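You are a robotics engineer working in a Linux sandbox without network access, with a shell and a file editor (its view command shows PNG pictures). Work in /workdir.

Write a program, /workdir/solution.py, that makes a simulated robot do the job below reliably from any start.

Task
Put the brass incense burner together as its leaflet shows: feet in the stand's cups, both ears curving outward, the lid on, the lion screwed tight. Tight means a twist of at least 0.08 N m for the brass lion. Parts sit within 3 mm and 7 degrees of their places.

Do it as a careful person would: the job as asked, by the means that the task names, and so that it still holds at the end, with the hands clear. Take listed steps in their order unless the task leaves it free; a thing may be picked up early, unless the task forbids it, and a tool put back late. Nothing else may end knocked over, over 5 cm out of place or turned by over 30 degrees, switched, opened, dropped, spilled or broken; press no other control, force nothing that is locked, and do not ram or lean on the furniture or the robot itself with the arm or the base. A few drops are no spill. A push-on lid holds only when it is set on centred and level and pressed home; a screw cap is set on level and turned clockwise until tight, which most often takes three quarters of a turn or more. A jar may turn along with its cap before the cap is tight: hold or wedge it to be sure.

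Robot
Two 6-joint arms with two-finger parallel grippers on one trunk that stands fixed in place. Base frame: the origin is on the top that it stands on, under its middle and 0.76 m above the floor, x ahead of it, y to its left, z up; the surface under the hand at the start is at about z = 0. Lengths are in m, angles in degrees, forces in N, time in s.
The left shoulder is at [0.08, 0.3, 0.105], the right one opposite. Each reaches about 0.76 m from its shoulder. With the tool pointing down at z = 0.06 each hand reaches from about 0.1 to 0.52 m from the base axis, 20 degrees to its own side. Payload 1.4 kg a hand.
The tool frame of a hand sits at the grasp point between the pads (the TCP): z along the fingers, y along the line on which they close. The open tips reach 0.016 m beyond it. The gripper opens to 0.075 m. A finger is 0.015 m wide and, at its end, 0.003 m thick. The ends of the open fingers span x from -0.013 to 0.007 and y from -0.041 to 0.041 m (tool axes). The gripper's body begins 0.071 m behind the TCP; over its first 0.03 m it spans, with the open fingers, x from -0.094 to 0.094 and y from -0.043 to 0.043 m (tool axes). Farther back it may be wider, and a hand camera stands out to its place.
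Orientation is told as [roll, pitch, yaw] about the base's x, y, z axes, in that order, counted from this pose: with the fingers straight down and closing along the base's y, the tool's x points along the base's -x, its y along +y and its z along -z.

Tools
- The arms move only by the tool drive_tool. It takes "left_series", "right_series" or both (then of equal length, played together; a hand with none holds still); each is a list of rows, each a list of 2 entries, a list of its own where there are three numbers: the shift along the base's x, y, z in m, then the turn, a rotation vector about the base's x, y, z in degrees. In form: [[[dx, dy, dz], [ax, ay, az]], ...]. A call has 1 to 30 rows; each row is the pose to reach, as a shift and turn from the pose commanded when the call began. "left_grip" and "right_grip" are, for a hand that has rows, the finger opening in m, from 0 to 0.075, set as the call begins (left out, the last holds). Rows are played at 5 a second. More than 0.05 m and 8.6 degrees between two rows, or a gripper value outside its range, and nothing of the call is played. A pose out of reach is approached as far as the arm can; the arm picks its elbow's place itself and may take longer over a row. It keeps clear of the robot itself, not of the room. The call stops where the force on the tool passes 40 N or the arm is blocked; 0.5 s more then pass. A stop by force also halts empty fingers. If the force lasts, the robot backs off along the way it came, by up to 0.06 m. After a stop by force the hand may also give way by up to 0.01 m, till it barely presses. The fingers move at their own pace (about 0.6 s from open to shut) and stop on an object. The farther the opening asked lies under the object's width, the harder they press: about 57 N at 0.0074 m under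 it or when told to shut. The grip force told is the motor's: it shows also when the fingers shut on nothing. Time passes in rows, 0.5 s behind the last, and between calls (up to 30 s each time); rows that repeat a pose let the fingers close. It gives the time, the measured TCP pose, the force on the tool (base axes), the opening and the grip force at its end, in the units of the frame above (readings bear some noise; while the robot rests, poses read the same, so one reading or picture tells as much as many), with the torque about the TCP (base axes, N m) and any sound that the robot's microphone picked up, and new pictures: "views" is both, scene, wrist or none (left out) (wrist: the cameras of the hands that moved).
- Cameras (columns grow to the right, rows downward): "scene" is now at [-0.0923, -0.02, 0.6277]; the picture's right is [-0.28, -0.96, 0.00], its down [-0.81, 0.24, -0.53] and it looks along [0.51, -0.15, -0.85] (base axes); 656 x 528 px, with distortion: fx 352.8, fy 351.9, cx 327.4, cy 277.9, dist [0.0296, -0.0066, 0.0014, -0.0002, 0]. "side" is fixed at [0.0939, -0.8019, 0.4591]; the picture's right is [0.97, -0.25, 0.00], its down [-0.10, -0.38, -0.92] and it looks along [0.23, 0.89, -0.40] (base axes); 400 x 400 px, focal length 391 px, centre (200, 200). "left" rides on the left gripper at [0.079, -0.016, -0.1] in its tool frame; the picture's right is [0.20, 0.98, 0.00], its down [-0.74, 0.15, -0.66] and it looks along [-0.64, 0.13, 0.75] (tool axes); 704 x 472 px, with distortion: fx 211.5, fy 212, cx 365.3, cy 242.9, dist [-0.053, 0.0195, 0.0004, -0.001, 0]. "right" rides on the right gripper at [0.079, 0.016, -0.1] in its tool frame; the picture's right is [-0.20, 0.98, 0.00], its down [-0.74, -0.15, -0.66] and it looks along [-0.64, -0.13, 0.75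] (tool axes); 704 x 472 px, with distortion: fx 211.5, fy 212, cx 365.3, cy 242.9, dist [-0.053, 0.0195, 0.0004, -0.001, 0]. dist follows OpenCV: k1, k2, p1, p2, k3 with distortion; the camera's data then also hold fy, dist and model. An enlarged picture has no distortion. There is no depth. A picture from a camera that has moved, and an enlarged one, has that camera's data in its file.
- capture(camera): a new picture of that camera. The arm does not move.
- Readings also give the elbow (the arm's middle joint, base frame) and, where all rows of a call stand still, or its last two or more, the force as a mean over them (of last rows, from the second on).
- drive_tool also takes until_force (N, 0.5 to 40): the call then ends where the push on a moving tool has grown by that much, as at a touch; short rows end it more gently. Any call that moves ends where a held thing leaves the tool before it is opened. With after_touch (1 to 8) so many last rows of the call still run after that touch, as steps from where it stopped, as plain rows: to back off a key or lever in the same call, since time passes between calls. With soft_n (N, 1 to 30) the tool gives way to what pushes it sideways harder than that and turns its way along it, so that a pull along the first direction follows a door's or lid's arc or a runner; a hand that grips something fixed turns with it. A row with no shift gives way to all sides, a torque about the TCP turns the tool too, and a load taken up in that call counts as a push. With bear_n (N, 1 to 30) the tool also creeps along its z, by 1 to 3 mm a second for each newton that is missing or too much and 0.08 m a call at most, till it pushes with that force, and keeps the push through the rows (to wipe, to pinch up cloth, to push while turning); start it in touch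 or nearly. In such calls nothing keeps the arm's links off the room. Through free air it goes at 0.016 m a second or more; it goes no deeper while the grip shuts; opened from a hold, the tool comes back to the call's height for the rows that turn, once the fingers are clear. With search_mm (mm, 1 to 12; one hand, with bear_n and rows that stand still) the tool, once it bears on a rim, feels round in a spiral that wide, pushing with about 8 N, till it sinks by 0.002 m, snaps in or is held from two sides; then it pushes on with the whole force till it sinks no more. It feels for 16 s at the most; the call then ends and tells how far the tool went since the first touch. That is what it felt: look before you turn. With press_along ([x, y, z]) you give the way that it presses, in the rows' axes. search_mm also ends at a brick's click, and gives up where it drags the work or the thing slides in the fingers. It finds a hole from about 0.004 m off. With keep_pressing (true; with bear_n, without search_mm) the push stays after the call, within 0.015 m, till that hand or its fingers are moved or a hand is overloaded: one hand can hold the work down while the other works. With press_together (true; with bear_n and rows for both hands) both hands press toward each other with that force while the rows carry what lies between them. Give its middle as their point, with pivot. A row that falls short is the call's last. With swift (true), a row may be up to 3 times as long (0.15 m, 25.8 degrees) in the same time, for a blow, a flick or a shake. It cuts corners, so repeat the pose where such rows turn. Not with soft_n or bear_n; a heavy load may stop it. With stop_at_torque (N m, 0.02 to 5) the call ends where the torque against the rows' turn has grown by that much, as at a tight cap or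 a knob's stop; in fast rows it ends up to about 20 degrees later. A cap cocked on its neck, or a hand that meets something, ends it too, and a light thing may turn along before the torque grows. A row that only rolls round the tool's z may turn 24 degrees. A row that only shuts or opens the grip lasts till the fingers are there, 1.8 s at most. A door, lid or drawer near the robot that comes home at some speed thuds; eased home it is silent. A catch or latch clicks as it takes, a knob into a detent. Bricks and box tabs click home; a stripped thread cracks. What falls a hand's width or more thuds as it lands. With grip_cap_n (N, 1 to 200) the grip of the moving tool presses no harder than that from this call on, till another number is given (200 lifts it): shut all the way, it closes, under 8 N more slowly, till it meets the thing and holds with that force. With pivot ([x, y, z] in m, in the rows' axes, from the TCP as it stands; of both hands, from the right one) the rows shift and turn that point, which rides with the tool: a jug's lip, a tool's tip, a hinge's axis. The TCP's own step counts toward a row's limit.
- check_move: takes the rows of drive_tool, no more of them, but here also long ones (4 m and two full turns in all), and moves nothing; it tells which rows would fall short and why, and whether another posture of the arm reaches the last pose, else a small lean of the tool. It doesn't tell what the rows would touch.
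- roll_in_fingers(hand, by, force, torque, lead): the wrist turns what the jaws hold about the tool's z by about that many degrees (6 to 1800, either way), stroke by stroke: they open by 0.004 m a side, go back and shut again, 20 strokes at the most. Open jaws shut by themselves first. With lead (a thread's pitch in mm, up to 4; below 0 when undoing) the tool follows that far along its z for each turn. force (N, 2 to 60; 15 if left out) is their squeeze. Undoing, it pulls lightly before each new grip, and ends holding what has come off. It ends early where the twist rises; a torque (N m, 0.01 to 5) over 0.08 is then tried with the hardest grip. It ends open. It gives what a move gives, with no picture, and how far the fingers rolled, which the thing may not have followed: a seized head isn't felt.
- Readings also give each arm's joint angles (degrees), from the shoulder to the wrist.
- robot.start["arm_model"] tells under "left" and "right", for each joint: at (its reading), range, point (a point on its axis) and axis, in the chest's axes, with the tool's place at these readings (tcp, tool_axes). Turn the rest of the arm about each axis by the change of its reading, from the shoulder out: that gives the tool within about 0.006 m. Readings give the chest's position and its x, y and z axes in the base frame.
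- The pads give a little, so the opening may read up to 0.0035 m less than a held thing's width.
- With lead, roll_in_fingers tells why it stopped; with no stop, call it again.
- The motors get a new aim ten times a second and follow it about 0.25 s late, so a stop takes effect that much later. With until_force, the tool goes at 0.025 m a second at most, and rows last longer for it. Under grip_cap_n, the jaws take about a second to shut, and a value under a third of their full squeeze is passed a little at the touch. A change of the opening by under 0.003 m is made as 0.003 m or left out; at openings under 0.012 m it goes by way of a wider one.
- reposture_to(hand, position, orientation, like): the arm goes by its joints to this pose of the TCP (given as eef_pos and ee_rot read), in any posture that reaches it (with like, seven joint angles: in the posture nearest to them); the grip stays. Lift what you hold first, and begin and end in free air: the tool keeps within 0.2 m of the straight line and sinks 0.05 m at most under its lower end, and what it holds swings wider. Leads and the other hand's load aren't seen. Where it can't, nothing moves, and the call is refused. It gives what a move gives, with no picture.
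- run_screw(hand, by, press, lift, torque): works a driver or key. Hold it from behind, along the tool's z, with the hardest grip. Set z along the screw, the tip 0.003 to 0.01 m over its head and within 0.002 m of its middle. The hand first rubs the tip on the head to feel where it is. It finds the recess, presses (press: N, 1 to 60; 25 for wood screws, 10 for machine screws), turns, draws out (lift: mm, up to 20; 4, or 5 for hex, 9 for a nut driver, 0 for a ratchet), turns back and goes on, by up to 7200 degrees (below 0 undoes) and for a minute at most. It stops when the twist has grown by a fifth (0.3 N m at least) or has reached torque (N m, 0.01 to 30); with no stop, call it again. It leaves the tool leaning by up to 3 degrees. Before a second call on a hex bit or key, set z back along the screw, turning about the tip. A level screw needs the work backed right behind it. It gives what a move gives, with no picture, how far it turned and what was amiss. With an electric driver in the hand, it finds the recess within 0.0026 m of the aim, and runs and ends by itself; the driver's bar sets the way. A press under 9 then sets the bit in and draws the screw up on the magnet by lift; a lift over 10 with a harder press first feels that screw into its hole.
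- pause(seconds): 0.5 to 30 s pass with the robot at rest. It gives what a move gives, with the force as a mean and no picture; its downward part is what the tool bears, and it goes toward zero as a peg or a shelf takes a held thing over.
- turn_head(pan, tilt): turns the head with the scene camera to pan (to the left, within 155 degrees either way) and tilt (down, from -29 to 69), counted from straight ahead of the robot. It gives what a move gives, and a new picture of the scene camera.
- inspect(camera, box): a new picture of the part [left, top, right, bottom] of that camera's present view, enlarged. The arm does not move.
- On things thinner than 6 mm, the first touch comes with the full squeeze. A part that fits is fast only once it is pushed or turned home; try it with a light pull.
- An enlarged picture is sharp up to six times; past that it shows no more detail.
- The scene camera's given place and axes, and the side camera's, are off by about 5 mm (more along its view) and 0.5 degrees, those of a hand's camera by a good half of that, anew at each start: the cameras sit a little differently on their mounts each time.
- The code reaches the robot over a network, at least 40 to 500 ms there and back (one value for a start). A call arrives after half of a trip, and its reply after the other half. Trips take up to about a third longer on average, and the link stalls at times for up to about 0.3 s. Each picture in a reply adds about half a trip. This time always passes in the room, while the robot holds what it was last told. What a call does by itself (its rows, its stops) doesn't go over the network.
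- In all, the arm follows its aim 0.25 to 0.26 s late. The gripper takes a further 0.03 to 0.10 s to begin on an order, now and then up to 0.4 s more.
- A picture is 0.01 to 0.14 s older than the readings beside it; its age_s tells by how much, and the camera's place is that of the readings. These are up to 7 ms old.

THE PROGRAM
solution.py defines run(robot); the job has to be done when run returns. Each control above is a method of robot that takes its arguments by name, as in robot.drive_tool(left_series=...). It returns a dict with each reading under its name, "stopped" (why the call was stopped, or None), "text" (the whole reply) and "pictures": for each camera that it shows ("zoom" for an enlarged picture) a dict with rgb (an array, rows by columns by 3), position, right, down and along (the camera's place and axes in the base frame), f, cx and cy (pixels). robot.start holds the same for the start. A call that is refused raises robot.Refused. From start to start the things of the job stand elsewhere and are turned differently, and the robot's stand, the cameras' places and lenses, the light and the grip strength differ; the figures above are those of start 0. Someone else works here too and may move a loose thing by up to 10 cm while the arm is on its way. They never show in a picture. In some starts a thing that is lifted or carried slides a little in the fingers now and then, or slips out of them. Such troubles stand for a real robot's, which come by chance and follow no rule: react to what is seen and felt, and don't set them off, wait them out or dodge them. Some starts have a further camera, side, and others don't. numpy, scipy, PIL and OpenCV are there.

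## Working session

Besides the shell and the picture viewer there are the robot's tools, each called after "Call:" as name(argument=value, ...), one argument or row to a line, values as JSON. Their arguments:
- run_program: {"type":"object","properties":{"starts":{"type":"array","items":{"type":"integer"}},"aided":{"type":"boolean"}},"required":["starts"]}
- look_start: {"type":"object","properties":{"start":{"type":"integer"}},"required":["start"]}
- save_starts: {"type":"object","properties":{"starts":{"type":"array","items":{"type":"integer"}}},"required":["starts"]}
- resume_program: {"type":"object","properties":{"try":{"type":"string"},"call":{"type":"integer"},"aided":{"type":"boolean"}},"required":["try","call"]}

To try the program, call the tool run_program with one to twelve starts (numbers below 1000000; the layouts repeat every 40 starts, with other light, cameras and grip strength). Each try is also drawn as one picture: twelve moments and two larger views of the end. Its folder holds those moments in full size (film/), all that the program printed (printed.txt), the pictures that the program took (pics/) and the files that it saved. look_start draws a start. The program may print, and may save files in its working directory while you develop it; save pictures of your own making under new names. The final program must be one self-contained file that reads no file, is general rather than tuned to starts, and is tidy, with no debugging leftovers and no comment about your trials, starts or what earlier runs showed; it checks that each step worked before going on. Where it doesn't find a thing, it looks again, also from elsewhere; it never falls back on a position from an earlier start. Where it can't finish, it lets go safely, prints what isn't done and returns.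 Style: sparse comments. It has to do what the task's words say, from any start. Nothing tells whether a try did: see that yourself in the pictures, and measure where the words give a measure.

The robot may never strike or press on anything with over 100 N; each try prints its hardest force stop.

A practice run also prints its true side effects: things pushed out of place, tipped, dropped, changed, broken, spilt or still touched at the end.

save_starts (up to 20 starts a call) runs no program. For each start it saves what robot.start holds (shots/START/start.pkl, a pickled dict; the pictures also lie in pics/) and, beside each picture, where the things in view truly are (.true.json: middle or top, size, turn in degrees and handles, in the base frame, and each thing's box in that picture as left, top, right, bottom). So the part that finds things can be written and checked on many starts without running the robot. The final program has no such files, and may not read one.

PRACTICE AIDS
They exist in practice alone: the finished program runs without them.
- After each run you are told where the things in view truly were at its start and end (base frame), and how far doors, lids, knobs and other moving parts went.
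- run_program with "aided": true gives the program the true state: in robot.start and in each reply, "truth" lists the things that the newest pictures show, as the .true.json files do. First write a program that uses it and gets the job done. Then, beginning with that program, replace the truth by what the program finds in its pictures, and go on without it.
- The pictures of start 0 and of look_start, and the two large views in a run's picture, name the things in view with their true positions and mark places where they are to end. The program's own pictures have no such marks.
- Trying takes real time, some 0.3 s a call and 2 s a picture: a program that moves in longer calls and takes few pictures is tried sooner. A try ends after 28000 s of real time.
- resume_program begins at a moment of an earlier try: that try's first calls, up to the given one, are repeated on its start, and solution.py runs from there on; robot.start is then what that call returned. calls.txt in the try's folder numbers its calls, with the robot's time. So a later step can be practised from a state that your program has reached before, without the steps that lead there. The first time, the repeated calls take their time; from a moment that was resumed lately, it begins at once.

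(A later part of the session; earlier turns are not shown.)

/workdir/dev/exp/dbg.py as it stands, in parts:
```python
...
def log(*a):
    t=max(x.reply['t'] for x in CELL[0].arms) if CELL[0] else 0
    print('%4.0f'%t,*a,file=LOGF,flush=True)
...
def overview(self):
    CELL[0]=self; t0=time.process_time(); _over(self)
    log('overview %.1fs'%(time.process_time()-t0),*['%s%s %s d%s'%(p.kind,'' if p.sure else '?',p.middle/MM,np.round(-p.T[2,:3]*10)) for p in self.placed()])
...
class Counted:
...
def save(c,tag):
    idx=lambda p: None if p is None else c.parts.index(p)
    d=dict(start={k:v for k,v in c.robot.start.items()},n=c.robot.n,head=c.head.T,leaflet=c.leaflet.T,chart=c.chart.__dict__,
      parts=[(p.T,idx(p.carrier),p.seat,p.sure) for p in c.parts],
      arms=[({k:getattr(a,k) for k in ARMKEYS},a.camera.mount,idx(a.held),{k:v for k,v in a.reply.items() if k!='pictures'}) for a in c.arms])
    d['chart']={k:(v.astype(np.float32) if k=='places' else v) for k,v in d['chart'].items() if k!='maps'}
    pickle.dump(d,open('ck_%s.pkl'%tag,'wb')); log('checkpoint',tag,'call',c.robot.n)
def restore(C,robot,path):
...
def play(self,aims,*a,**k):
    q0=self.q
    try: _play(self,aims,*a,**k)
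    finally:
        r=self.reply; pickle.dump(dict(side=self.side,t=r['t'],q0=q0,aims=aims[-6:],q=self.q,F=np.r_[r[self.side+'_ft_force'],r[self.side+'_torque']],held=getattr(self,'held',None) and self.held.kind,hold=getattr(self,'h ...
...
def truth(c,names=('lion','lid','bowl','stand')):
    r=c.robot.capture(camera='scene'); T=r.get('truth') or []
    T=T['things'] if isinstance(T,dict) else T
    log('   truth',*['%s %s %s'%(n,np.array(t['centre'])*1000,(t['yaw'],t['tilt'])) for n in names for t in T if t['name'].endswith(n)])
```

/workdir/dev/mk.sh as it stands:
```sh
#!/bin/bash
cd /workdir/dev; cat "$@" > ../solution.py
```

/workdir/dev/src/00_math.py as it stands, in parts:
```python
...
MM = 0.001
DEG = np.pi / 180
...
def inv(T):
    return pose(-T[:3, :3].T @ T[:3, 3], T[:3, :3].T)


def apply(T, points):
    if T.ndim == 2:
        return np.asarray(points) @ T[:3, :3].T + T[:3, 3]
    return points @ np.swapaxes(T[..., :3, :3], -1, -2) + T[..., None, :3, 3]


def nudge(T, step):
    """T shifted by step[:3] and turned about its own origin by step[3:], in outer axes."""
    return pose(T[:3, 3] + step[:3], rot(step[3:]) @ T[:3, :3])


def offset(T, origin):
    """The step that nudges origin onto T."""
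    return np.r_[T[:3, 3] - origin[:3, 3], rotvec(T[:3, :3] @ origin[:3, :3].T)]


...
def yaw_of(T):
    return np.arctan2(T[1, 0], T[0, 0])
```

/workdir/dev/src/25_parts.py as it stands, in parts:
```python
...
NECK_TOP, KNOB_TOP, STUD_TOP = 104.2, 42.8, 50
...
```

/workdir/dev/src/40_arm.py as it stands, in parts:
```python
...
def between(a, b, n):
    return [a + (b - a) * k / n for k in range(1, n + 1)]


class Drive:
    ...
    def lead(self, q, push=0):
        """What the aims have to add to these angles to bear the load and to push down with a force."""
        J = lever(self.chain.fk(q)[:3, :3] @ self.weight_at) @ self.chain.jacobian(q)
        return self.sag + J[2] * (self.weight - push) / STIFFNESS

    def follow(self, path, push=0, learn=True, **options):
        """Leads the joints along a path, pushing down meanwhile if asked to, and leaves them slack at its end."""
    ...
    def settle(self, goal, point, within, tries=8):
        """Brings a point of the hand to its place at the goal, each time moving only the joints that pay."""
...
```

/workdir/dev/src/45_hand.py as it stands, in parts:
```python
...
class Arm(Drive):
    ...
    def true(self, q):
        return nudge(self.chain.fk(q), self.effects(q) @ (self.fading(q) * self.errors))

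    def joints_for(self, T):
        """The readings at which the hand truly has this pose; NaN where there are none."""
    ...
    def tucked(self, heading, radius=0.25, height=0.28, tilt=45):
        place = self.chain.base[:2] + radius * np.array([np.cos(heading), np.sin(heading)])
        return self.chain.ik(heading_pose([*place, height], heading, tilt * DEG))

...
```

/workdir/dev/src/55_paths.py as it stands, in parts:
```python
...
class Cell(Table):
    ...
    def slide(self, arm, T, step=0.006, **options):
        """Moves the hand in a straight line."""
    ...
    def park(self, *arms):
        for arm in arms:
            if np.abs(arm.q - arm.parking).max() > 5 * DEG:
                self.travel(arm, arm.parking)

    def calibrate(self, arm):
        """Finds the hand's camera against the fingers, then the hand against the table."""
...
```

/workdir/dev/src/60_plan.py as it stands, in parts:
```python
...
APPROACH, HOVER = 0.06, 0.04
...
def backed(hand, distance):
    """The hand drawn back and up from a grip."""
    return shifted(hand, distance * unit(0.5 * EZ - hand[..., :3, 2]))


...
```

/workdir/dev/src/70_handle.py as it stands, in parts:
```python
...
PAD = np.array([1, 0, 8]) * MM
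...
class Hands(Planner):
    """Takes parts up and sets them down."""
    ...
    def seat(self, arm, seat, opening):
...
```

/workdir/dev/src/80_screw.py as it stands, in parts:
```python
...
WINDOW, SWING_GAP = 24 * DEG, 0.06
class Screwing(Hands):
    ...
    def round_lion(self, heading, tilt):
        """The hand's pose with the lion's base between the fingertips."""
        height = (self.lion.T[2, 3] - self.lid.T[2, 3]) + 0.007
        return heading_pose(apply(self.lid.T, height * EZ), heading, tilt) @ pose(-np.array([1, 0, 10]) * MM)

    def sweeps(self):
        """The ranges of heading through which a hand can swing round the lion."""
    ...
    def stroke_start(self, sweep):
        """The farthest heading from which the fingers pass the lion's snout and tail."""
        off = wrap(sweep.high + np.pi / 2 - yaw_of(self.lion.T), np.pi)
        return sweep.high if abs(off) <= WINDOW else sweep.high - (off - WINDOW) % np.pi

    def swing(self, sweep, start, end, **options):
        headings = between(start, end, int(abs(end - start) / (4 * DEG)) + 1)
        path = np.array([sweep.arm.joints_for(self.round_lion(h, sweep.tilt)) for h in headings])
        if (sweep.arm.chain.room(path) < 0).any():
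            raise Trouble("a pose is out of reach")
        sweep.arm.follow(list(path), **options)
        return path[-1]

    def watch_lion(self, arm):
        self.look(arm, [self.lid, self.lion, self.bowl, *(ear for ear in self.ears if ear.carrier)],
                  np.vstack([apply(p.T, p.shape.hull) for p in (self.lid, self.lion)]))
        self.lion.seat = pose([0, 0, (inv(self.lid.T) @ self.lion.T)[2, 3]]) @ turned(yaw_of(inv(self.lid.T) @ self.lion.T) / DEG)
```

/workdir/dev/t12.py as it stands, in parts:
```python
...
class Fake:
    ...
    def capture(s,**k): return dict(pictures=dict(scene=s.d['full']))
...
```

```bash
cd /workdir/dev && grep checkpoint /workdir/runs/020_start23/log.txt && cat > exp/e11.py <<'EOF'
def seg(c,s,h,h2,push,**o):
    arm=s.arm
    path=[arm.joints_for(c.round_lion(x,s.tilt)) for x in between(h,h2,10)]
    lean,aims=np.zeros(6),[arm.q+arm.lead(arm.q,p) for p in between(0,push,4)]
    for b,q in zip([arm.q,*path],path):
        lean=np.clip(lean+(q-b)/(0.04*DEG),-1,1); aims.append(q+arm.lead(q,push)+arm.band*lean)
    try: arm.play([*aims,*aims[-1:]*3],**o)
    except Trouble as e: log('T',e)
    log('   push',push,'lag',(q-arm.q)/DEG,offset(arm.true(arm.q),arm.true(q))/U,'F',arm.reply[arm.side+'_ft_force'],arm.reply[arm.side+'_torque']); truth(c,('lion','lid','bowl','stand'))
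    arm.play([q+arm.lead(q,p) for p in between(push,0,3)])
def run(robot):
    c=restore(Screwing,robot,'/workdir/runs/020_start23/ck_s9.pkl')
    sw=c.sweeps()
    s=max(sw,key=lambda s:s.high-s.low); arm=s.arm; h=s.low
    h1=c.stroke_start(s); log('stroke',(h1-s.low)/DEG)
    for pushes in ([0]*4,[6,10,15,20],[20]*4):
        h1=c.stroke_start(s)
        c.swing(s,h,h1); c.watch_lion(arm); h=h1
        if pushes[0]:
            arm.settle(arm.joints_for(c.round_lion(h,s.tilt)),PAD,.8*MM,4)
            arm.play([arm.aim]*2,grip=0,grip_cap_n=35); log('   gap',arm.gap)
        else: h=h1
        if h1-s.low<60*DEG: pushes=pushes[:1]
        for h2,p in zip(between(h1,s.low,len(pushes)),pushes):
            seg(c,s,h,h2,p); h=h2
        arm.play([arm.aim]*2,grip=SWING_GAP)
        if pushes[0]: c.lion.T=nudge(c.lion.T,np.r_[0,0,0,0,0,h-h1]); c.lion.seat=inv(c.lid.T)@c.lion.T
        c.watch_lion(arm); log('   lion',c.lion.seat[2,3]/MM-KNOB_TOP,yaw_of(c.lion.T)/DEG); save(c,'p%d'%pushes[0])
    c.swing(s,h,s.entry); c.slide(arm,backed(arm.true(arm.q),APPROACH)); c.park(arm)
EOF
./mk.sh src/[0-8]*.py exp/dbg.py exp/e11.py
```

```text
 558 checkpoint s0 call 333
 580 checkpoint s1 call 348
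 616 checkpoint s2 call 368
 637 checkpoint s3 call 383
 672 checkpoint s4 call 403
 694 checkpoint s5 call 418
 729 checkpoint s6 call 438
 751 checkpoint s7 call 453
 786 checkpoint s8 call 473
 807 checkpoint s9 call 488
```

Call:
resume_program(
  try="020_start23",
  call=488,
  aided=true,
)

```text
start 23: the program ran to its end; ended at 921 s after 60 calls; force stops 0; side effects: none; picture: runs/021_start23/film.png
truly, at the start (base frame, m): burner stand middle [0.216, 0.079, 0.017], turned 140.0 degrees; burner bowl middle [0.382, -0.088, 0.052], turned -42.0 degrees; burner lid middle [0.262, 0.221, 0.025], turned -85.0 degrees; burner ear middle [0.47, 0.033, 0.053], turned 34.0 degrees; burner ear middle [0.509, -0.025, 0.053], turned 34.0 degrees; brass lion middle [0.289, 0.003, 0.023], turned -35.0 degrees; burner leaflet middle [0.487, 0.218, 0.133], turned -45.0 degrees; wooden ear block middle [0.477, -0.004, 0.014], turned -56.0 degrees; sweets box leaflet middle [0.602, 0.432, 0.133], turned 135.0 degrees; dining chair middle [0.491, -0.207, -0.342], turned -132.0 degrees
truly, at the end (base frame, m): burner stand middle [0.216, 0.079, 0.017], turned 140.0 degrees; burner bowl middle [0.216, 0.08, 0.078], turned -100.0 degrees; burner lid middle [0.217, 0.081, 0.148], turned 152.0 degrees; burner ear middle [0.47, 0.033, 0.053], turned 34.0 degrees; burner ear middle [0.229, 0.151, 0.128], turned 80.0 degrees; brass lion middle [0.215, 0.08, 0.189], turned 126.0 degrees; burner leaflet middle [0.487, 0.218, 0.133], turned -45.0 degrees
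```

```bash
cd /workdir && cat runs/021_start23/log.txt | grep -v ' look .* ok x1' | cut -c1-300 | tail -60
```

```text
 807 stroke 140.99999999999997
 827    push 0 lag [ 0.2  0.2  0.1  0.2  0.  -0.3] [ 0.9 -0.3  1.6 -0.6 -0.1  0.4] F [-0.5, -1.7, 1.9] [0.06, -0.02, 0.07]
 827    truth lion [219.  82. 189.] (-54.0, 0) lid [217.  81. 148.] (-34.0, 0) bowl [216.  80.  78.] (-100.0, 0) stand [216.  79.  17.] (140.0, 0)
 832    push 0 lag [ 0.4  0.3 -0.   0.3  0.3 -0. ] [ 1.2  0.2  1.7 -0.6 -0.1  0.2] F [-0.5, -2.6, 2.9] [0.05, 0.04, 0.02]
 832    truth lion [219.  82. 189.] (-54.0, 0) lid [217.  81. 148.] (-34.0, 0) bowl [216.  80.  78.] (-100.0, 0) stand [216.  79.  17.] (140.0, 0)
 838    push 0 lag [ 0.4 -0.  -0.2  0.3 -0.4 -0.2] [ 2.8  1.3 -1.1  0.2 -0.2  0.7] F [-2.5, 0.2, -2.3] [-0.03, -0.05, 0.05]
 838    truth lion [219.  82. 189.] (-54.0, 0) lid [217.  81. 148.] (-34.0, 0) bowl [216.  80.  78.] (-100.0, 0) stand [216.  79.  17.] (140.0, 0)
 843    push 0 lag [ 0.6 -0.1  0.1 -0.1 -0.3 -0.1] [ 2.3  2.3 -0.5  0.3  0.1  0.7] F [-3.1, -0.5, -2.7] [0.02, 0.01, 0.03]
 843    truth lion [219.  82. 189.] (-54.0, 0) lid [217.  81. 148.] (-34.0, 0) bowl [216.  80.  78.] (-100.0, 0) stand [216.  79.  17.] (140.0, 0)
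 845    lion 0.4471920837769332 -55.971751688161085
 845 checkpoint p0 call 507
 864    gap 0.022
 868    push 6 lag [ 0.  -0.1  0.1 -0.3  0.  -0.2] [-0.5  0.7 -0.2  0.1  0.2  0.2] F [-1.6, -2.9, 7.3] [0.21, -0.04, 0.14]
 868    truth lion [218.  82. 190.] (-88.0, 1) lid [216.  81. 149.] (-61.0, 1) bowl [216.  80.  78.] (-100.0, 0) stand [216.  79.  17.] (140.0, 0)
 873    push 10 lag [ 0.3  0.3 -0.4 -0.  -0.2 -0.2] [ 0.5  2.4 -0.8  0.1  0.   0.6] F [-1.6, -2.8, 11.1] [0.28, -0.09, 0.16]
 873    truth lion [219.  82. 190.] (-122.0, 2) lid [217.  81. 149.] (-96.0, 2) bowl [216.  80.  78.] (-100.0, 0) stand [216.  79.  17.] (140.0, 0)
 878    push 15 lag [-0.4 -0.5  0.1 -0.3 -1.7 -1.2] [ 1.2  2.  -3.   1.5  0.2  1.3] F [-3.6, -1.7, 11.5] [0.15, -0.35, 0.18]
 878    truth lion [219.  80. 190.] (-157.0, 1) lid [217.  81. 149.] (-130.0, 1) bowl [217.  80.  78.] (-100.0, 0) stand [216.  79.  17.] (140.0, 0)
 884    push 20 lag [ 0.  -0.9  0.6  0.3 -1.3 -0.8] [ 5.1  0.4 -2.4  1.2 -0.4  0.8] F [-3.8, -0.5, 15.9] [-0.09, -0.41, 0.32]
 884    truth lion [222.  78. 190.] (169.0, 2) lid [221.  80. 149.] (-164.0, 2) bowl [218.  80.  79.] (-100.0, 2) stand [216.  79.  17.] (140.0, 0)
 886    lion 0.6752711577968569 166.50975544049297
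 886 checkpoint p6 call 531
 900    gap 0.022
 904    push 20 lag [ 0.1 -0.4  0.1 -0.  -0.9 -0.8] [ 2.1  2.3 -2.3  1.2  0.1  0.9] F [-4.3, -1.0, 16.3] [0.02, -0.32, 0.28]
 904    truth lion [216.  80. 189.] (126.0, 0) lid [217.  81. 148.] (152.0, 0) bowl [217.  80.  78.] (-100.0, 0) stand [216.  79.  17.] (140.0, 0)
 906    lion 0.4612502979303059 125.0516550304685
 906 checkpoint p20 call 545
```

```bash
cd /workdir && ls; ls dev; ls runs; ls runs/021_start23; ls runs/001*/pics | head -20
```

```text
dev
pics
runs
shots
solution.py
start0
P.pkl
a.py
b.py
ba.py
c.py
ck.py
ds.py
ds_006_start18.pkl
ds_006_start2.pkl
ds_006_start23.pkl
em.py
exp
fg.py
hs.pkl
ims.pkl
kin.py
lib.py
m0.png
m1.png
m2.png
m3.png
m4.png
mk.sh
o1.txt
o2.txt
pm.py
src
t1.py
t10.py
t11.py
t12.py
t2.py
t20.py
t21.py
t22.py
t23.py
t24.py
t25.py
t26.py
t27.py
t3.py
t4.py
t5.py
t6.py
t7.py
t8.py
t9.py
t_kin.py
util.py
v1.png
v2.png
003_start3
004_start3
005_start8
006_start18
006_start2
006_start23
007_start12
008_start3
008_start8
009_start3
011_start0
012_start1
012_start10
012_start13
012_start18
012_start20
012_start22
012_start23
012_start28
012_start4
012_start8
013_start8
014_start8
015_start23
016_start14
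017_start14
018_start23
019_start23
020_start23
021_start23
L001.jpg
L002.jpg
L003.jpg
L004.jpg
L005.jpg
L006.jpg
calls.txt
ck_p0.pkl
ck_p20.pkl
ck_p6.pkl
film
film.png
joints.pkl
log.txt
pics
printed.txt
solution.pyls: cannot access 'runs/001*/pics': No such file or directory
```

```bash
cd /workdir && ls runs/003_start3/pics runs/004_start3/pics pics | head -60
```

```text
pics:

runs/003_start3/pics:
000_left.json
000_left.png
000_right.json
000_right.png
000_scene.json
000_scene.png
000_side.json
000_side.png
001_zoom.json
001_zoom.png
002_zoom.json
002_zoom.png
003_zoom.json
003_zoom.png
004_zoom.json
004_zoom.png
005_zoom.json
005_zoom.png
006_zoom.json
006_zoom.png
007_zoom.json
007_zoom.png
008_zoom.json
008_zoom.png
009_zoom.json
009_zoom.png
010_zoom.json
010_zoom.png
011_zoom.json
011_zoom.png
012_zoom.json
012_zoom.png
013_zoom.json
013_zoom.png

runs/004_start3/pics:
000_left.json
000_left.png
000_right.json
000_right.png
000_scene.json
000_scene.png
000_side.json
000_side.png
146_zoom.json
146_zoom.png
147_right.json
147_right.png
```

View /workdir/runs/021_start23/L004.jpg

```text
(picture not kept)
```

```bash
cd /workdir/dev && cat t21.py lib.py ck.py exp/e5.py exp/e6.py; ls ../runs/012_start1
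```

```text
from t12 import *
import t12
def describe(m,P):
    if m is None: return 'NONE'
    o=[]
    for T in (P,m.target):
        H=T@m.hand; q=m.arm.chain.ik(H)/DEG
        o.append('tilt %4.0f j456 %4.0f %4.0f %4.0f'%(np.sign(-H[2,0]+1e-9)*np.arccos(np.clip(-H[2,2],-1,1))/DEG,*q[3:]))
    return '%.1f %s w%.0f %s | %s -> %s'%(m.cost,m.arm.side[0],m.width/MM,'direct' if m.direct else 'via %s d%s'%(m.target[:2,3],-m.target[2,:3]),*o)
def cells():
    if not os.path.exists('/tmp/cells.pkl'):
        out={}
        for d in surveys():
            c=cell_of(d); out[d['n']]=([p.T for p in c.parts],c.leaflet.T,c.chart.__dict__)
        pickle.dump(out,open('/tmp/cells.pkl','wb'))
    out=pickle.load(open('/tmp/cells.pkl','rb'))
    for n,(Ts,L,ch) in out.items():
        c=Planner(Fake(dict(n=n)))
        for p,T in zip(c.parts,Ts): p.T=T; p.sure=True
        c.leaflet=Body(L,SHAPES['leaflet']); c.chart=Chart.__new__(Chart); c.chart.__dict__.update(ch)
        for a in c.arms: a.q=a.parking
        yield n,c
import os
if __name__=='__main__':
  for k in ('bowl','lid','ear','lion'):
    t0=time.time(); g=grips_of(k); print(k,len(g.hands),[(w,(g.widths==w).sum()) for w in set(g.widths)],'%.1fs'%(time.time()-t0))
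  for n,c in cells():
    if len(sys.argv)>1 and str(n) not in sys.argv[1:]: continue
    print('== start',n,'stand',c.stand.T[:2,3])
    for part in (c.bowl,*c.ears,c.lid,c.lion):
        t0=time.time(); car=c.carrier_of(part); seats=c.free_seats(part); goals=[car.T@s for s in seats]
        for rep in range(3):
            ob=c.obstacles(part); m=c.plan(part,goals,ob,ob)
            print('  ',part.kind,'d',-part.T[2,:3],describe(m,part.T),'%.1fs'%(time.time()-t0))
            if not m or m.direct: break
            part.T=m.target
        k=0 if not m else int(np.argmin([np.abs(g-m.target).sum() for g in goals]))
        part.carrier,part.seat,part.T=car,seats[k],goals[k]
import sys,glob,json,pickle,time
sys.path.insert(0,'/workdir/dev')
from util import *
for f in sorted(glob.glob('/workdir/dev/src/[0-3]*.py')): exec(compile(open(f).read(),f,'exec'))
np.set_printoptions(precision=2,suppress=True,linewidth=180)
U=np.r_[[MM]*3,[DEG]*3]
def load(run,n):
    f=glob.glob(f'/workdir/runs/{run}*/pics/{n:03d}_*.png')[0]
    p=json.load(open(f[:-4]+'.json')); p['rgb']=np.array(Image.open(f).convert('RGB')); return p
def draw(view,bodies,blockers=(),k=1,col=(0,255,255),count=500,crop=None,flip=False):
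    im=cv2.resize(view.rgb,None,fx=k,fy=k,interpolation=cv2.INTER_CUBIC) if k!=1 else view.rgb.copy()
    allp=[]
    for b in bodies:
        P,a,o,_=view.contour(b,list(bodies)+list(blockers),count)
        uv=(view.project(P)+0.5)*k-0.5; allp.append(uv)
        for (u,v),oo in zip(uv,o): im[int(round(v)),int(round(u))]=col if oo else (255,0,255); im[int(round(v)),min(int(round(u))+1,im.shape[1]-1)]=col if oo else (255,0,255)
    if crop is not None and sum(map(len,allp)):
        uv=np.vstack(allp); lo=np.maximum(uv.min(0)-crop,0).astype(int); hi=(uv.max(0)+crop).astype(int)
        im=im[lo[1]:hi[1],lo[0]:hi[0]]
    return im[::-1,::-1] if flip else im
def rectify(view,T,x,y,ppm=6,grid=5):
    xs=np.arange(x[0]*ppm,x[1]*ppm)/ppm; ys=np.arange(y[1]*ppm,y[0]*ppm,-1)/ppm
    X,Y=np.meshgrid(xs,ys); uv=view.project(apply(T,np.dstack([X,Y,0*X])*MM))
    im=cv2.remap(view.rgb,uv.astype(np.float32),None,cv2.INTER_CUBIC)
    im=np.clip(im.astype(float)*1.3,0,255).astype(np.uint8)
    for a in range(int(np.ceil(x[0]/grid))*grid,x[1],grid):
        for b in range(int(np.ceil(y[0]/grid))*grid,y[1],grid):
            cv2.circle(im,(int((a-x[0])*ppm),int((y[1]-b)*ppm)),1 if (a%10 or b%10) else 2,(0,255,255) if a and b else (255,0,0),-1)
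        if a%10==0: cv2.putText(im,str(a),(int((a-x[0])*ppm)-8,im.shape[0]-4),0,0.4,(255,255,255),1)
    for b in range(int(np.ceil(y[0]/10))*10,y[1],10): cv2.putText(im,str(b),(2,int((y[1]-b)*ppm)+4),0,0.4,(255,255,255),1)
    return im
def surveys(pat='01[12]'):
    for f in sorted(glob.glob(f'/workdir/runs/{pat}*/survey.pkl')):
        n=int(f.split('/')[3].split('start')[1]); d=pickle.load(open(f,'rb'))
        d['truth']=json.load(open(f'/workdir/shots/{n%40}/pics/000_scene.true.json'))['things']; d['n']=n
        yield d
from lib import *
import os
os.chdir('/tmp')
for f in sorted(glob.glob('/workdir/dev/src/[4-8]*.py'))+['/workdir/dev/exp/dbg.py']: exec(compile(open(f).read(),f,'exec'))
def log(*a): print(*a)
class Dummy: Refused=Exception; start=None
def ck(run,tag,C=None): return restore(C or Hands,Dummy(),glob.glob(f'/workdir/runs/{run}*/ck_{tag}.pkl')[0])
import pickle
def tool_pose(p,heading,tilt,roll=0):
    return pose(p,rot(EZ*heading)@rot(-EY*tilt)@rot(EZ*roll)@TOOL_DOWN)
def run(robot):
    arms=[Drive(robot,h) for h in('left','right')]
    for A in arms:
        b=A.chain.base; hd=np.sign(b[1])*50*DEG
        A.follow([A.chain.ik(tool_pose([b[0]+.25,b[1],.28],0,45*DEG)),A.chain.ik(tool_pose([b[0]+0.2*np.cos(hd),b[1]+0.2*np.sin(hd),0.25],hd,35*DEG))])
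    r=robot.capture(camera='scene'); full=r['pictures']['scene']; v=View(full,Body(camera_pose(full)))
    box=box_round(v,np.array(list(itertools.product((.05,.62),(-.38,.32),(0,.1)))))
    m=mosaic(robot,box,v.size)
    pickle.dump(dict(full=full,mosaic=m,truth=r['truth'],box=box),open('survey.pkl','wb'))
def run(robot):
    c=Cell(robot)
    for a in c.arms:
        a.follow([a.tucked(0),a.parking])
    c.overview()
    L,R=c.arms
    c.calibrate(L); c.park(L); c.calibrate(R)
    for k in range(3):
        S=c.stand.T[:3,3]; b=R.bearing(S)
        T=heading_pose([S[0],S[1],.085],b,20*DEG); g=R.joints_for(T); c.travel(R,g)
        try: c.look(R,[c.stand]); break
        except Trouble: c.park(R); c.overview()
    rs=np.random.RandomState(0); rec=[]
    for k in range(36):
        R.follow([g+rs.uniform(-1,1,6)*np.array([.8,.6,.6,1.2,1.8,1.8])*DEG] if k%3==0 else [R.q+rs.randn(6)*np.array([.2,.2,.2,.4,.5,.5])*DEG])
        R.expect(); v=c.zoom('right',R.camera,apply(c.stand.T,c.stand.shape.hull)*1.0); R.hand.doubt=doubt(5,5,2,2)
        r=fit([v],[c.stand],[R.hand],R.screens(),(5,2.5,1.2,.8))
        rec.append((R.q,R.hand.T,R.chain.fk(R.q),R.chain.jacobian(R.q),list(r.values())))
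    pickle.dump(rec,open('log.pkl','wb'))
    c.park(R)
calls.txt
film
film.png
pics
printed.txt
solution.py
survey.pkl
```

```bash
cd /workdir/dev && ls -la /tmp/cells.pkl; cat > exp/e12.py <<'EOF'
def check(c):
    T=c.robot.capture(camera='scene')['truth']
    for p in c.parts:
        ts=[t for t in T if t['name'].endswith(p.kind)]
        if p.T is None or not ts: log('  MISSING',p.kind,len(ts)); continue
        H=apply(p.T,p.shape.hull); mid=(H.min(0)+H.max(0))/2
        d=min(np.linalg.norm(np.array(t['centre'])-mid) for t in ts)
        if d>0.008 or not p.sure: log('  OFF',p.kind,p.sure,d)
def run(robot):
    c=Hands(Counted(robot))
    for a in c.arms:
        a.follow([a.tucked(0),a.parking])
    c.overview(); check(c)
    for a in c.arms: c.calibrate(a); c.park(a)
    save(c,'cal')
EOF
./mk.sh src/[0-8]*.py exp/dbg.py exp/e12.py
```

```text
-rw-r--r-- 1 agent agent 72089785 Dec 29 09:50 /tmp/cells.pkl
```

Call:
run_program(
  starts=[2,3,5,6,7,9,11,12,14,15],
  aided=true,
)

```text
start 2: the program ran to its end; ended at 56 s after 26 calls; force stops 0; side effects: none; picture: runs/022_start2/film.png
truly, at the start (base frame, m): burner stand middle [0.31, -0.11, 0.017], turned -90.0 degrees; burner bowl middle [0.147, -0.183, 0.052], turned -92.0 degrees; burner lid middle [0.39, 0.0, 0.025], turned -90.0 degrees; burner ear middle [0.326, 0.076, 0.012], turned 11.0 degrees; burner ear middle [0.293, -0.335, 0.053], turned -9.0 degrees; brass lion middle [0.217, 0.018, 0.01], turned -130.0 degrees; wooden ear block middle [0.284, -0.298, 0.014], turned -99.0 degrees; burner leaflet middle [0.549, -0.14, 0.133], turned -90.0 degrees
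truly, at the end (base frame, m): burner stand middle [0.31, -0.11, 0.017], turned -90.0 degrees; burner bowl middle [0.147, -0.183, 0.052], turned -92.0 degrees; burner lid middle [0.39, 0.0, 0.025], turned -90.0 degrees; burner ear middle [0.326, 0.076, 0.012], turned 11.0 degrees; burner ear middle [0.293, -0.335, 0.053], turned -9.0 degrees; brass lion middle [0.217, 0.018, 0.01], turned -130.0 degrees; wooden ear block middle [0.284, -0.298, 0.014], turned -99.0 degrees; fish sauce bottle cap middle [-0.1, 0.12, 0.264], turned 110.0 degrees

start 3: the program ran to its end; ended at 51 s after 26 calls; force stops 0; side effects: none; picture: runs/022_start3/film.png
truly, at the start (base frame, m): burner stand middle [0.345, -0.006, 0.017], turned -36.0 degrees; burner bowl middle [0.414, -0.193, 0.052], turned -58.0 degrees; burner lid middle [0.234, 0.071, 0.025], turned 38.0 degrees; burner ear middle [0.487, -0.08, 0.053], turned 52.0 degrees; burner ear middle [0.542, -0.123, 0.053], turned 52.0 degrees; brass lion middle [0.155, -0.051, 0.01], turned 165.0 degrees; wooden ear block middle [0.506, -0.113, 0.014], turned -38.0 degrees; burner leaflet middle [0.527, 0.111, 0.133], turned -46.0 degrees; sweets box leaflet middle [0.637, 0.326, 0.133], turned 135.0 degrees; lotus seed dish middle [0.612, 0.562, 0.023], turned 145.0 degrees; dining chair middle [0.526, -0.313, -0.342], turned -132.0 degrees
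truly, at the end (base frame, m): burner stand middle [0.345, -0.006, 0.017], turned -36.0 degrees; burner bowl middle [0.414, -0.193, 0.052], turned -58.0 degrees; burner lid middle [0.234, 0.071, 0.025], turned 38.0 degrees; burner ear middle [0.487, -0.08, 0.053], turned 52.0 degrees; burner ear middle [0.542, -0.123, 0.053], turned 52.0 degrees; brass lion middle [0.155, -0.051, 0.01], turned 165.0 degrees; fish sauce bottle cap middle [-0.12, -0.163, 0.264], turned 155.0 degrees; fish sauce bottle middle [-0.12, -0.163, 0.134], turned 155.0 degrees

start 5: the program ran to its end; ended at 57 s after 26 calls; force stops 0; side effects: none; picture: runs/022_start5/film.png
truly, at the start (base frame, m): burner stand middle [0.318, 0.063, 0.017], turned -39.0 degrees; burner bowl middle [0.389, -0.155, 0.052], turned -40.0 degrees; burner lid middle [0.201, 0.117, 0.025], turned 44.0 degrees; burner ear middle [0.197, -0.071, 0.012], turned -40.0 degrees; burner ear middle [0.501, -0.064, 0.053], turned 56.0 degrees; brass lion middle [0.274, -0.042, 0.01], turned 74.0 degrees; burner leaflet middle [0.528, 0.188, 0.133], turned -46.0 degrees; wooden ear block middle [0.463, -0.057, 0.014], turned -34.0 degrees; sweets box leaflet middle [0.637, 0.397, 0.133], turned 135.0 degrees; dining chair middle [0.526, -0.242, -0.342], turned -132.0 degrees
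truly, at the end (base frame, m): burner stand middle [0.318, 0.063, 0.017], turned -39.0 degrees; burner bowl middle [0.389, -0.155, 0.052], turned -40.0 degrees; burner lid middle [0.201, 0.117, 0.025], turned 44.0 degrees; burner ear middle [0.197, -0.071, 0.012], turned -40.0 degrees; burner ear middle [0.501, -0.064, 0.053], turned 56.0 degrees; brass lion middle [0.274, -0.042, 0.01], turned 74.0 degrees; burner leaflet middle [0.528, 0.188, 0.133], turned -46.0 degrees

start 6: the program ran to its end; ended at 48 s after 26 calls; force stops 0; side effects: none; picture: runs/022_start6/film.png
truly, at the start (base frame, m): burner stand middle [0.323, 0.04, 0.017], turned -47.0 degrees; burner bowl middle [0.344, -0.179, 0.052], turned -56.0 degrees; burner lid middle [0.288, 0.196, 0.025], turned 55.0 degrees; burner ear middle [0.203, 0.052, 0.012], turned 125.0 degrees; burner ear middle [0.462, -0.107, 0.053], turned 37.0 degrees; brass lion middle [0.232, -0.069, 0.01], turned -27.0 degrees; burner leaflet middle [0.524, 0.185, 0.133], turned -45.0 degrees; wooden ear block middle [0.429, -0.088, 0.014], turned -53.0 degrees; sweets box leaflet middle [0.637, 0.397, 0.133], turned 135.0 degrees; dining chair middle [0.526, -0.242, -0.342], turned -132.0 degrees
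truly, at the end (base frame, m): burner stand middle [0.323, 0.04, 0.017], turned -47.0 degrees; burner bowl middle [0.344, -0.179, 0.052], turned -56.0 degrees; burner lid middle [0.288, 0.196, 0.025], turned 55.0 degrees; burner ear middle [0.203, 0.052, 0.012], turned 125.0 degrees; burner ear middle [0.462, -0.107, 0.053], turned 37.0 degrees; brass lion middle [0.232, -0.069, 0.01], turned -27.0 degrees

start 7: the program ran to its end; ended at 45 s after 26 calls; force stops 0; side effects: none; picture: runs/022_start7/film.png
truly, at the start (base frame, m): burner stand middle [0.347, -0.005, 0.017], turned -41.0 degrees; burner bowl middle [0.353, -0.262, 0.052], turned -42.0 degrees; burner lid middle [0.257, 0.103, 0.025], turned -105.0 degrees; burner ear middle [0.471, -0.135, 0.053], turned 70.0 degrees; burner ear middle [0.179, -0.004, 0.012], turned -54.0 degrees; brass lion middle [0.219, -0.089, 0.01], turned -31.0 degrees; wooden ear block middle [0.499, -0.161, 0.014], turned -20.0 degrees; burner leaflet middle [0.522, 0.112, 0.133], turned -45.0 degrees; sweets box leaflet middle [0.637, 0.326, 0.133], turned 135.0 degrees; lotus seed dish middle [0.612, 0.562, 0.023], turned 145.0 degrees; dining chair middle [0.526, -0.313, -0.342], turned -132.0 degrees
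truly, at the end (base frame, m): burner stand middle [0.347, -0.005, 0.017], turned -41.0 degrees; burner bowl middle [0.353, -0.262, 0.052], turned -42.0 degrees; burner lid middle [0.257, 0.103, 0.025], turned -105.0 degrees; burner ear middle [0.471, -0.135, 0.053], turned 70.0 degrees; burner ear middle [0.179, -0.004, 0.012], turned -54.0 degrees; brass lion middle [0.219, -0.089, 0.01], turned -31.0 degrees; fish sauce bottle cap middle [-0.12, -0.163, 0.264], turned 155.0 degrees; fish sauce bottle middle [-0.12, -0.163, 0.134], turned 155.0 degrees

start 9: the program ran to its end; ended at 53 s after 26 calls; force stops 0; side effects: none; picture: runs/022_start9/film.png
truly, at the start (base frame, m): burner stand middle [0.137, -0.039, 0.017], turned 79.0 degrees; burner bowl middle [0.246, -0.286, 0.052], turned -53.0 degrees; burner lid middle [0.393, -0.052, 0.025], turned 71.0 degrees; burner ear middle [0.298, -0.067, 0.012], turned 14.0 degrees; burner ear middle [0.412, -0.277, 0.053], turned 5.0 degrees; brass lion middle [0.39, 0.054, 0.01], turned 35.0 degrees; wooden ear block middle [0.394, -0.243, 0.014], turned -85.0 degrees; burner leaflet middle [0.549, -0.14, 0.133], turned -90.0 degrees
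truly, at the end (base frame, m): burner stand middle [0.137, -0.039, 0.017], turned 79.0 degrees; burner bowl middle [0.246, -0.286, 0.052], turned -53.0 degrees; burner lid middle [0.393, -0.052, 0.025], turned 71.0 degrees; burner ear middle [0.298, -0.067, 0.012], turned 14.0 degrees; burner ear middle [0.412, -0.277, 0.053], turned 5.0 degrees; brass lion middle [0.39, 0.054, 0.01], turned 35.0 degrees; wooden ear block middle [0.394, -0.243, 0.014], turned -85.0 degrees; fish sauce bottle cap middle [-0.1, 0.12, 0.264], turned 110.0 degrees

start 11: the program ran to its end; ended at 52 s after 26 calls; force stops 0; side effects: none; picture: runs/022_start11/film.png
truly, at the start (base frame, m): burner stand middle [0.36, -0.11, 0.017], turned -90.0 degrees; burner bowl middle [0.181, -0.16, 0.052], turned -61.0 degrees; burner lid middle [0.35, 0.044, 0.025], turned 141.0 degrees; burner ear middle [0.412, -0.288, 0.053], turned -30.0 degrees; burner ear middle [0.443, -0.137, 0.012], turned 100.0 degrees; brass lion middle [0.21, -0.03, 0.01], turned 69.0 degrees; wooden ear block middle [0.381, -0.31, 0.014], turned -120.0 degrees; burner leaflet middle [0.599, -0.14, 0.133], turned -90.0 degrees; dining chair middle [0.301, -0.443, -0.342], turned -177.0 degrees; dining chair middle [0.19, 0.378, -0.342], turned 2.0 degrees
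truly, at the end (base frame, m): burner stand middle [0.36, -0.11, 0.017], turned -90.0 degrees; burner bowl middle [0.181, -0.16, 0.052], turned -61.0 degrees; burner lid middle [0.35, 0.044, 0.025], turned 141.0 degrees; burner ear middle [0.412, -0.288, 0.053], turned -30.0 degrees; burner ear middle [0.443, -0.137, 0.012], turned 100.0 degrees; brass lion middle [0.21, -0.03, 0.01], turned 69.0 degrees; wooden ear block middle [0.381, -0.31, 0.014], turned -120.0 degrees; fish sauce bottle cap middle [-0.05, 0.12, 0.264], turned 110.0 degrees; fish sauce bottle middle [-0.05, 0.12, 0.134], turned 110.0 degrees

start 12: the program ran to its end; ended at 52 s after 26 calls; force stops 0; side effects: none; picture: runs/022_start12/film.png
truly, at the start (base frame, m): burner stand middle [0.297, 0.071, 0.017], turned -45.0 degrees; burner bowl middle [0.385, -0.076, 0.052], turned -57.0 degrees; burner lid middle [0.226, 0.229, 0.025], turned -53.0 degrees; burner ear middle [0.25, -0.022, 0.012], turned -137.0 degrees; burner ear middle [0.499, -0.007, 0.053], turned 40.0 degrees; brass lion middle [0.149, 0.134, 0.01], turned 165.0 degrees; burner leaflet middle [0.487, 0.218, 0.133], turned -45.0 degrees; wooden ear block middle [0.465, 0.01, 0.014], turned -50.0 degrees; sweets box leaflet middle [0.602, 0.432, 0.133], turned 135.0 degrees; dining chair middle [0.491, -0.207, -0.342], turned -132.0 degrees
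truly, at the end (base frame, m): burner stand middle [0.297, 0.071, 0.017], turned -45.0 degrees; burner bowl middle [0.385, -0.076, 0.052], turned -57.0 degrees; burner lid middle [0.226, 0.229, 0.025], turned -53.0 degrees; burner ear middle [0.25, -0.022, 0.012], turned -137.0 degrees; burner ear middle [0.499, -0.007, 0.053], turned 40.0 degrees; brass lion middle [0.149, 0.134, 0.01], turned 165.0 degrees; burner leaflet middle [0.487, 0.218, 0.133], turned -45.0 degrees

start 14: the program ran to its end; ended at 63 s after 26 calls; force stops 0; side effects: none; picture: runs/022_start14/film.png
truly, at the start (base frame, m): burner stand middle [0.208, 0.006, 0.017], turned -135.0 degrees; burner bowl middle [0.341, -0.192, 0.052], turned -29.0 degrees; burner lid middle [0.3, 0.145, 0.025], turned -153.0 degrees; burner ear middle [0.493, -0.003, 0.053], turned 15.0 degrees; burner ear middle [0.512, -0.071, 0.053], turned 15.0 degrees; brass lion middle [0.275, -0.078, 0.023], turned -35.0 degrees; burner leaflet middle [0.522, 0.183, 0.133], turned -45.0 degrees; wooden ear block middle [0.488, -0.041, 0.014], turned -75.0 degrees; sweets box leaflet middle [0.637, 0.397, 0.133], turned 135.0 degrees; dining chair middle [0.526, -0.242, -0.342], turned -132.0 degrees
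truly, at the end (base frame, m): burner stand middle [0.208, 0.006, 0.017], turned -135.0 degrees; burner bowl middle [0.341, -0.192, 0.052], turned -29.0 degrees; burner lid middle [0.3, 0.145, 0.025], turned -153.0 degrees; burner ear middle [0.493, -0.003, 0.053], turned 15.0 degrees; burner ear middle [0.512, -0.071, 0.053], turned 15.0 degrees; brass lion middle [0.275, -0.078, 0.023], turned -35.0 degrees

start 15: the program ran to its end; ended at 47 s after 26 calls; force stops 0; side effects: none; picture: runs/022_start15/film.png
truly, at the start (base frame, m): burner stand middle [0.319, -0.034, 0.017], turned -46.0 degrees; burner bowl middle [0.399, -0.252, 0.052], turned -56.0 degrees; burner lid middle [0.249, 0.082, 0.025], turned 155.0 degrees; burner ear middle [0.475, -0.137, 0.053], turned 40.0 degrees; burner ear middle [0.52, -0.191, 0.053], turned 40.0 degrees; brass lion middle [0.201, 0.003, 0.01], turned -30.0 degrees; wooden ear block middle [0.486, -0.173, 0.014], turned -50.0 degrees; lotus seed dish middle [0.576, 0.527, 0.023], turned 145.0 degrees; burner leaflet middle [0.487, 0.077, 0.133], turned -45.0 degrees; sweets box leaflet middle [0.602, 0.291, 0.133], turned 135.0 degrees; dining chair middle [0.491, -0.348, -0.342], turned -132.0 degrees; dining chair middle [0.267, 0.568, -0.342], turned 45.0 degrees; sweets box lid middle [0.601, 0.707, 0.041], turned 135.0 degrees
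truly, at the end (base frame, m): burner stand middle [0.319, -0.034, 0.017], turned -46.0 degrees; burner bowl middle [0.399, -0.252, 0.052], turned -56.0 degrees; burner lid middle [0.249, 0.082, 0.025], turned 155.0 degrees; burner ear middle [0.475, -0.137, 0.053], turned 40.0 degrees; burner ear middle [0.52, -0.191, 0.053], turned 40.0 degrees; brass lion middle [0.201, 0.003, 0.01], turned -30.0 degrees; fish sauce bottle cap middle [-0.156, -0.198, 0.264], turned 155.0 degrees; fish sauce bottle middle [-0.156, -0.198, 0.134], turned 155.0 degrees
```

```bash
cd /workdir; for d in runs/022*; do echo $d; grep -E 'OFF|MISSING|FAIL|x2|x3' $d/log.txt | cut -c1-200; done
```

```text
runs/022_start11
runs/022_start12
  11   MISSING block 0
  11   OFF ear True 0.008686480304282873
  11   OFF lion True 0.00805424882543109
runs/022_start14
  12   MISSING block 0
runs/022_start15
  11   MISSING block 0
runs/022_start2
  12   OFF stand True 0.012269302451039351
  12   OFF bowl True 0.011316604616344244
  12   OFF lid True 0.013013815327525005
  12   OFF block True 0.01429171944106268
  12   OFF ear True 0.012060075688461853
  12   OFF ear True 0.012700436607940003
  12   OFF lion True 0.016023877101374463
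runs/022_start3
  11   MISSING block 0
runs/022_start5
  12   MISSING block 0
  12   OFF ear True 0.00865625706346486
runs/022_start6
  11   MISSING block 0
runs/022_start7
  11   MISSING block 0
runs/022_start9
  29  look 2 l ok x2 stand:0.78/0.73 bowl:0.63/0.64 lid:0.74/0.81 hand [ 2.7  6.4 -2.9  0.7 -0.1 -0. ] subj [-0.1  0.   0.1  0.1] 0.6s
```

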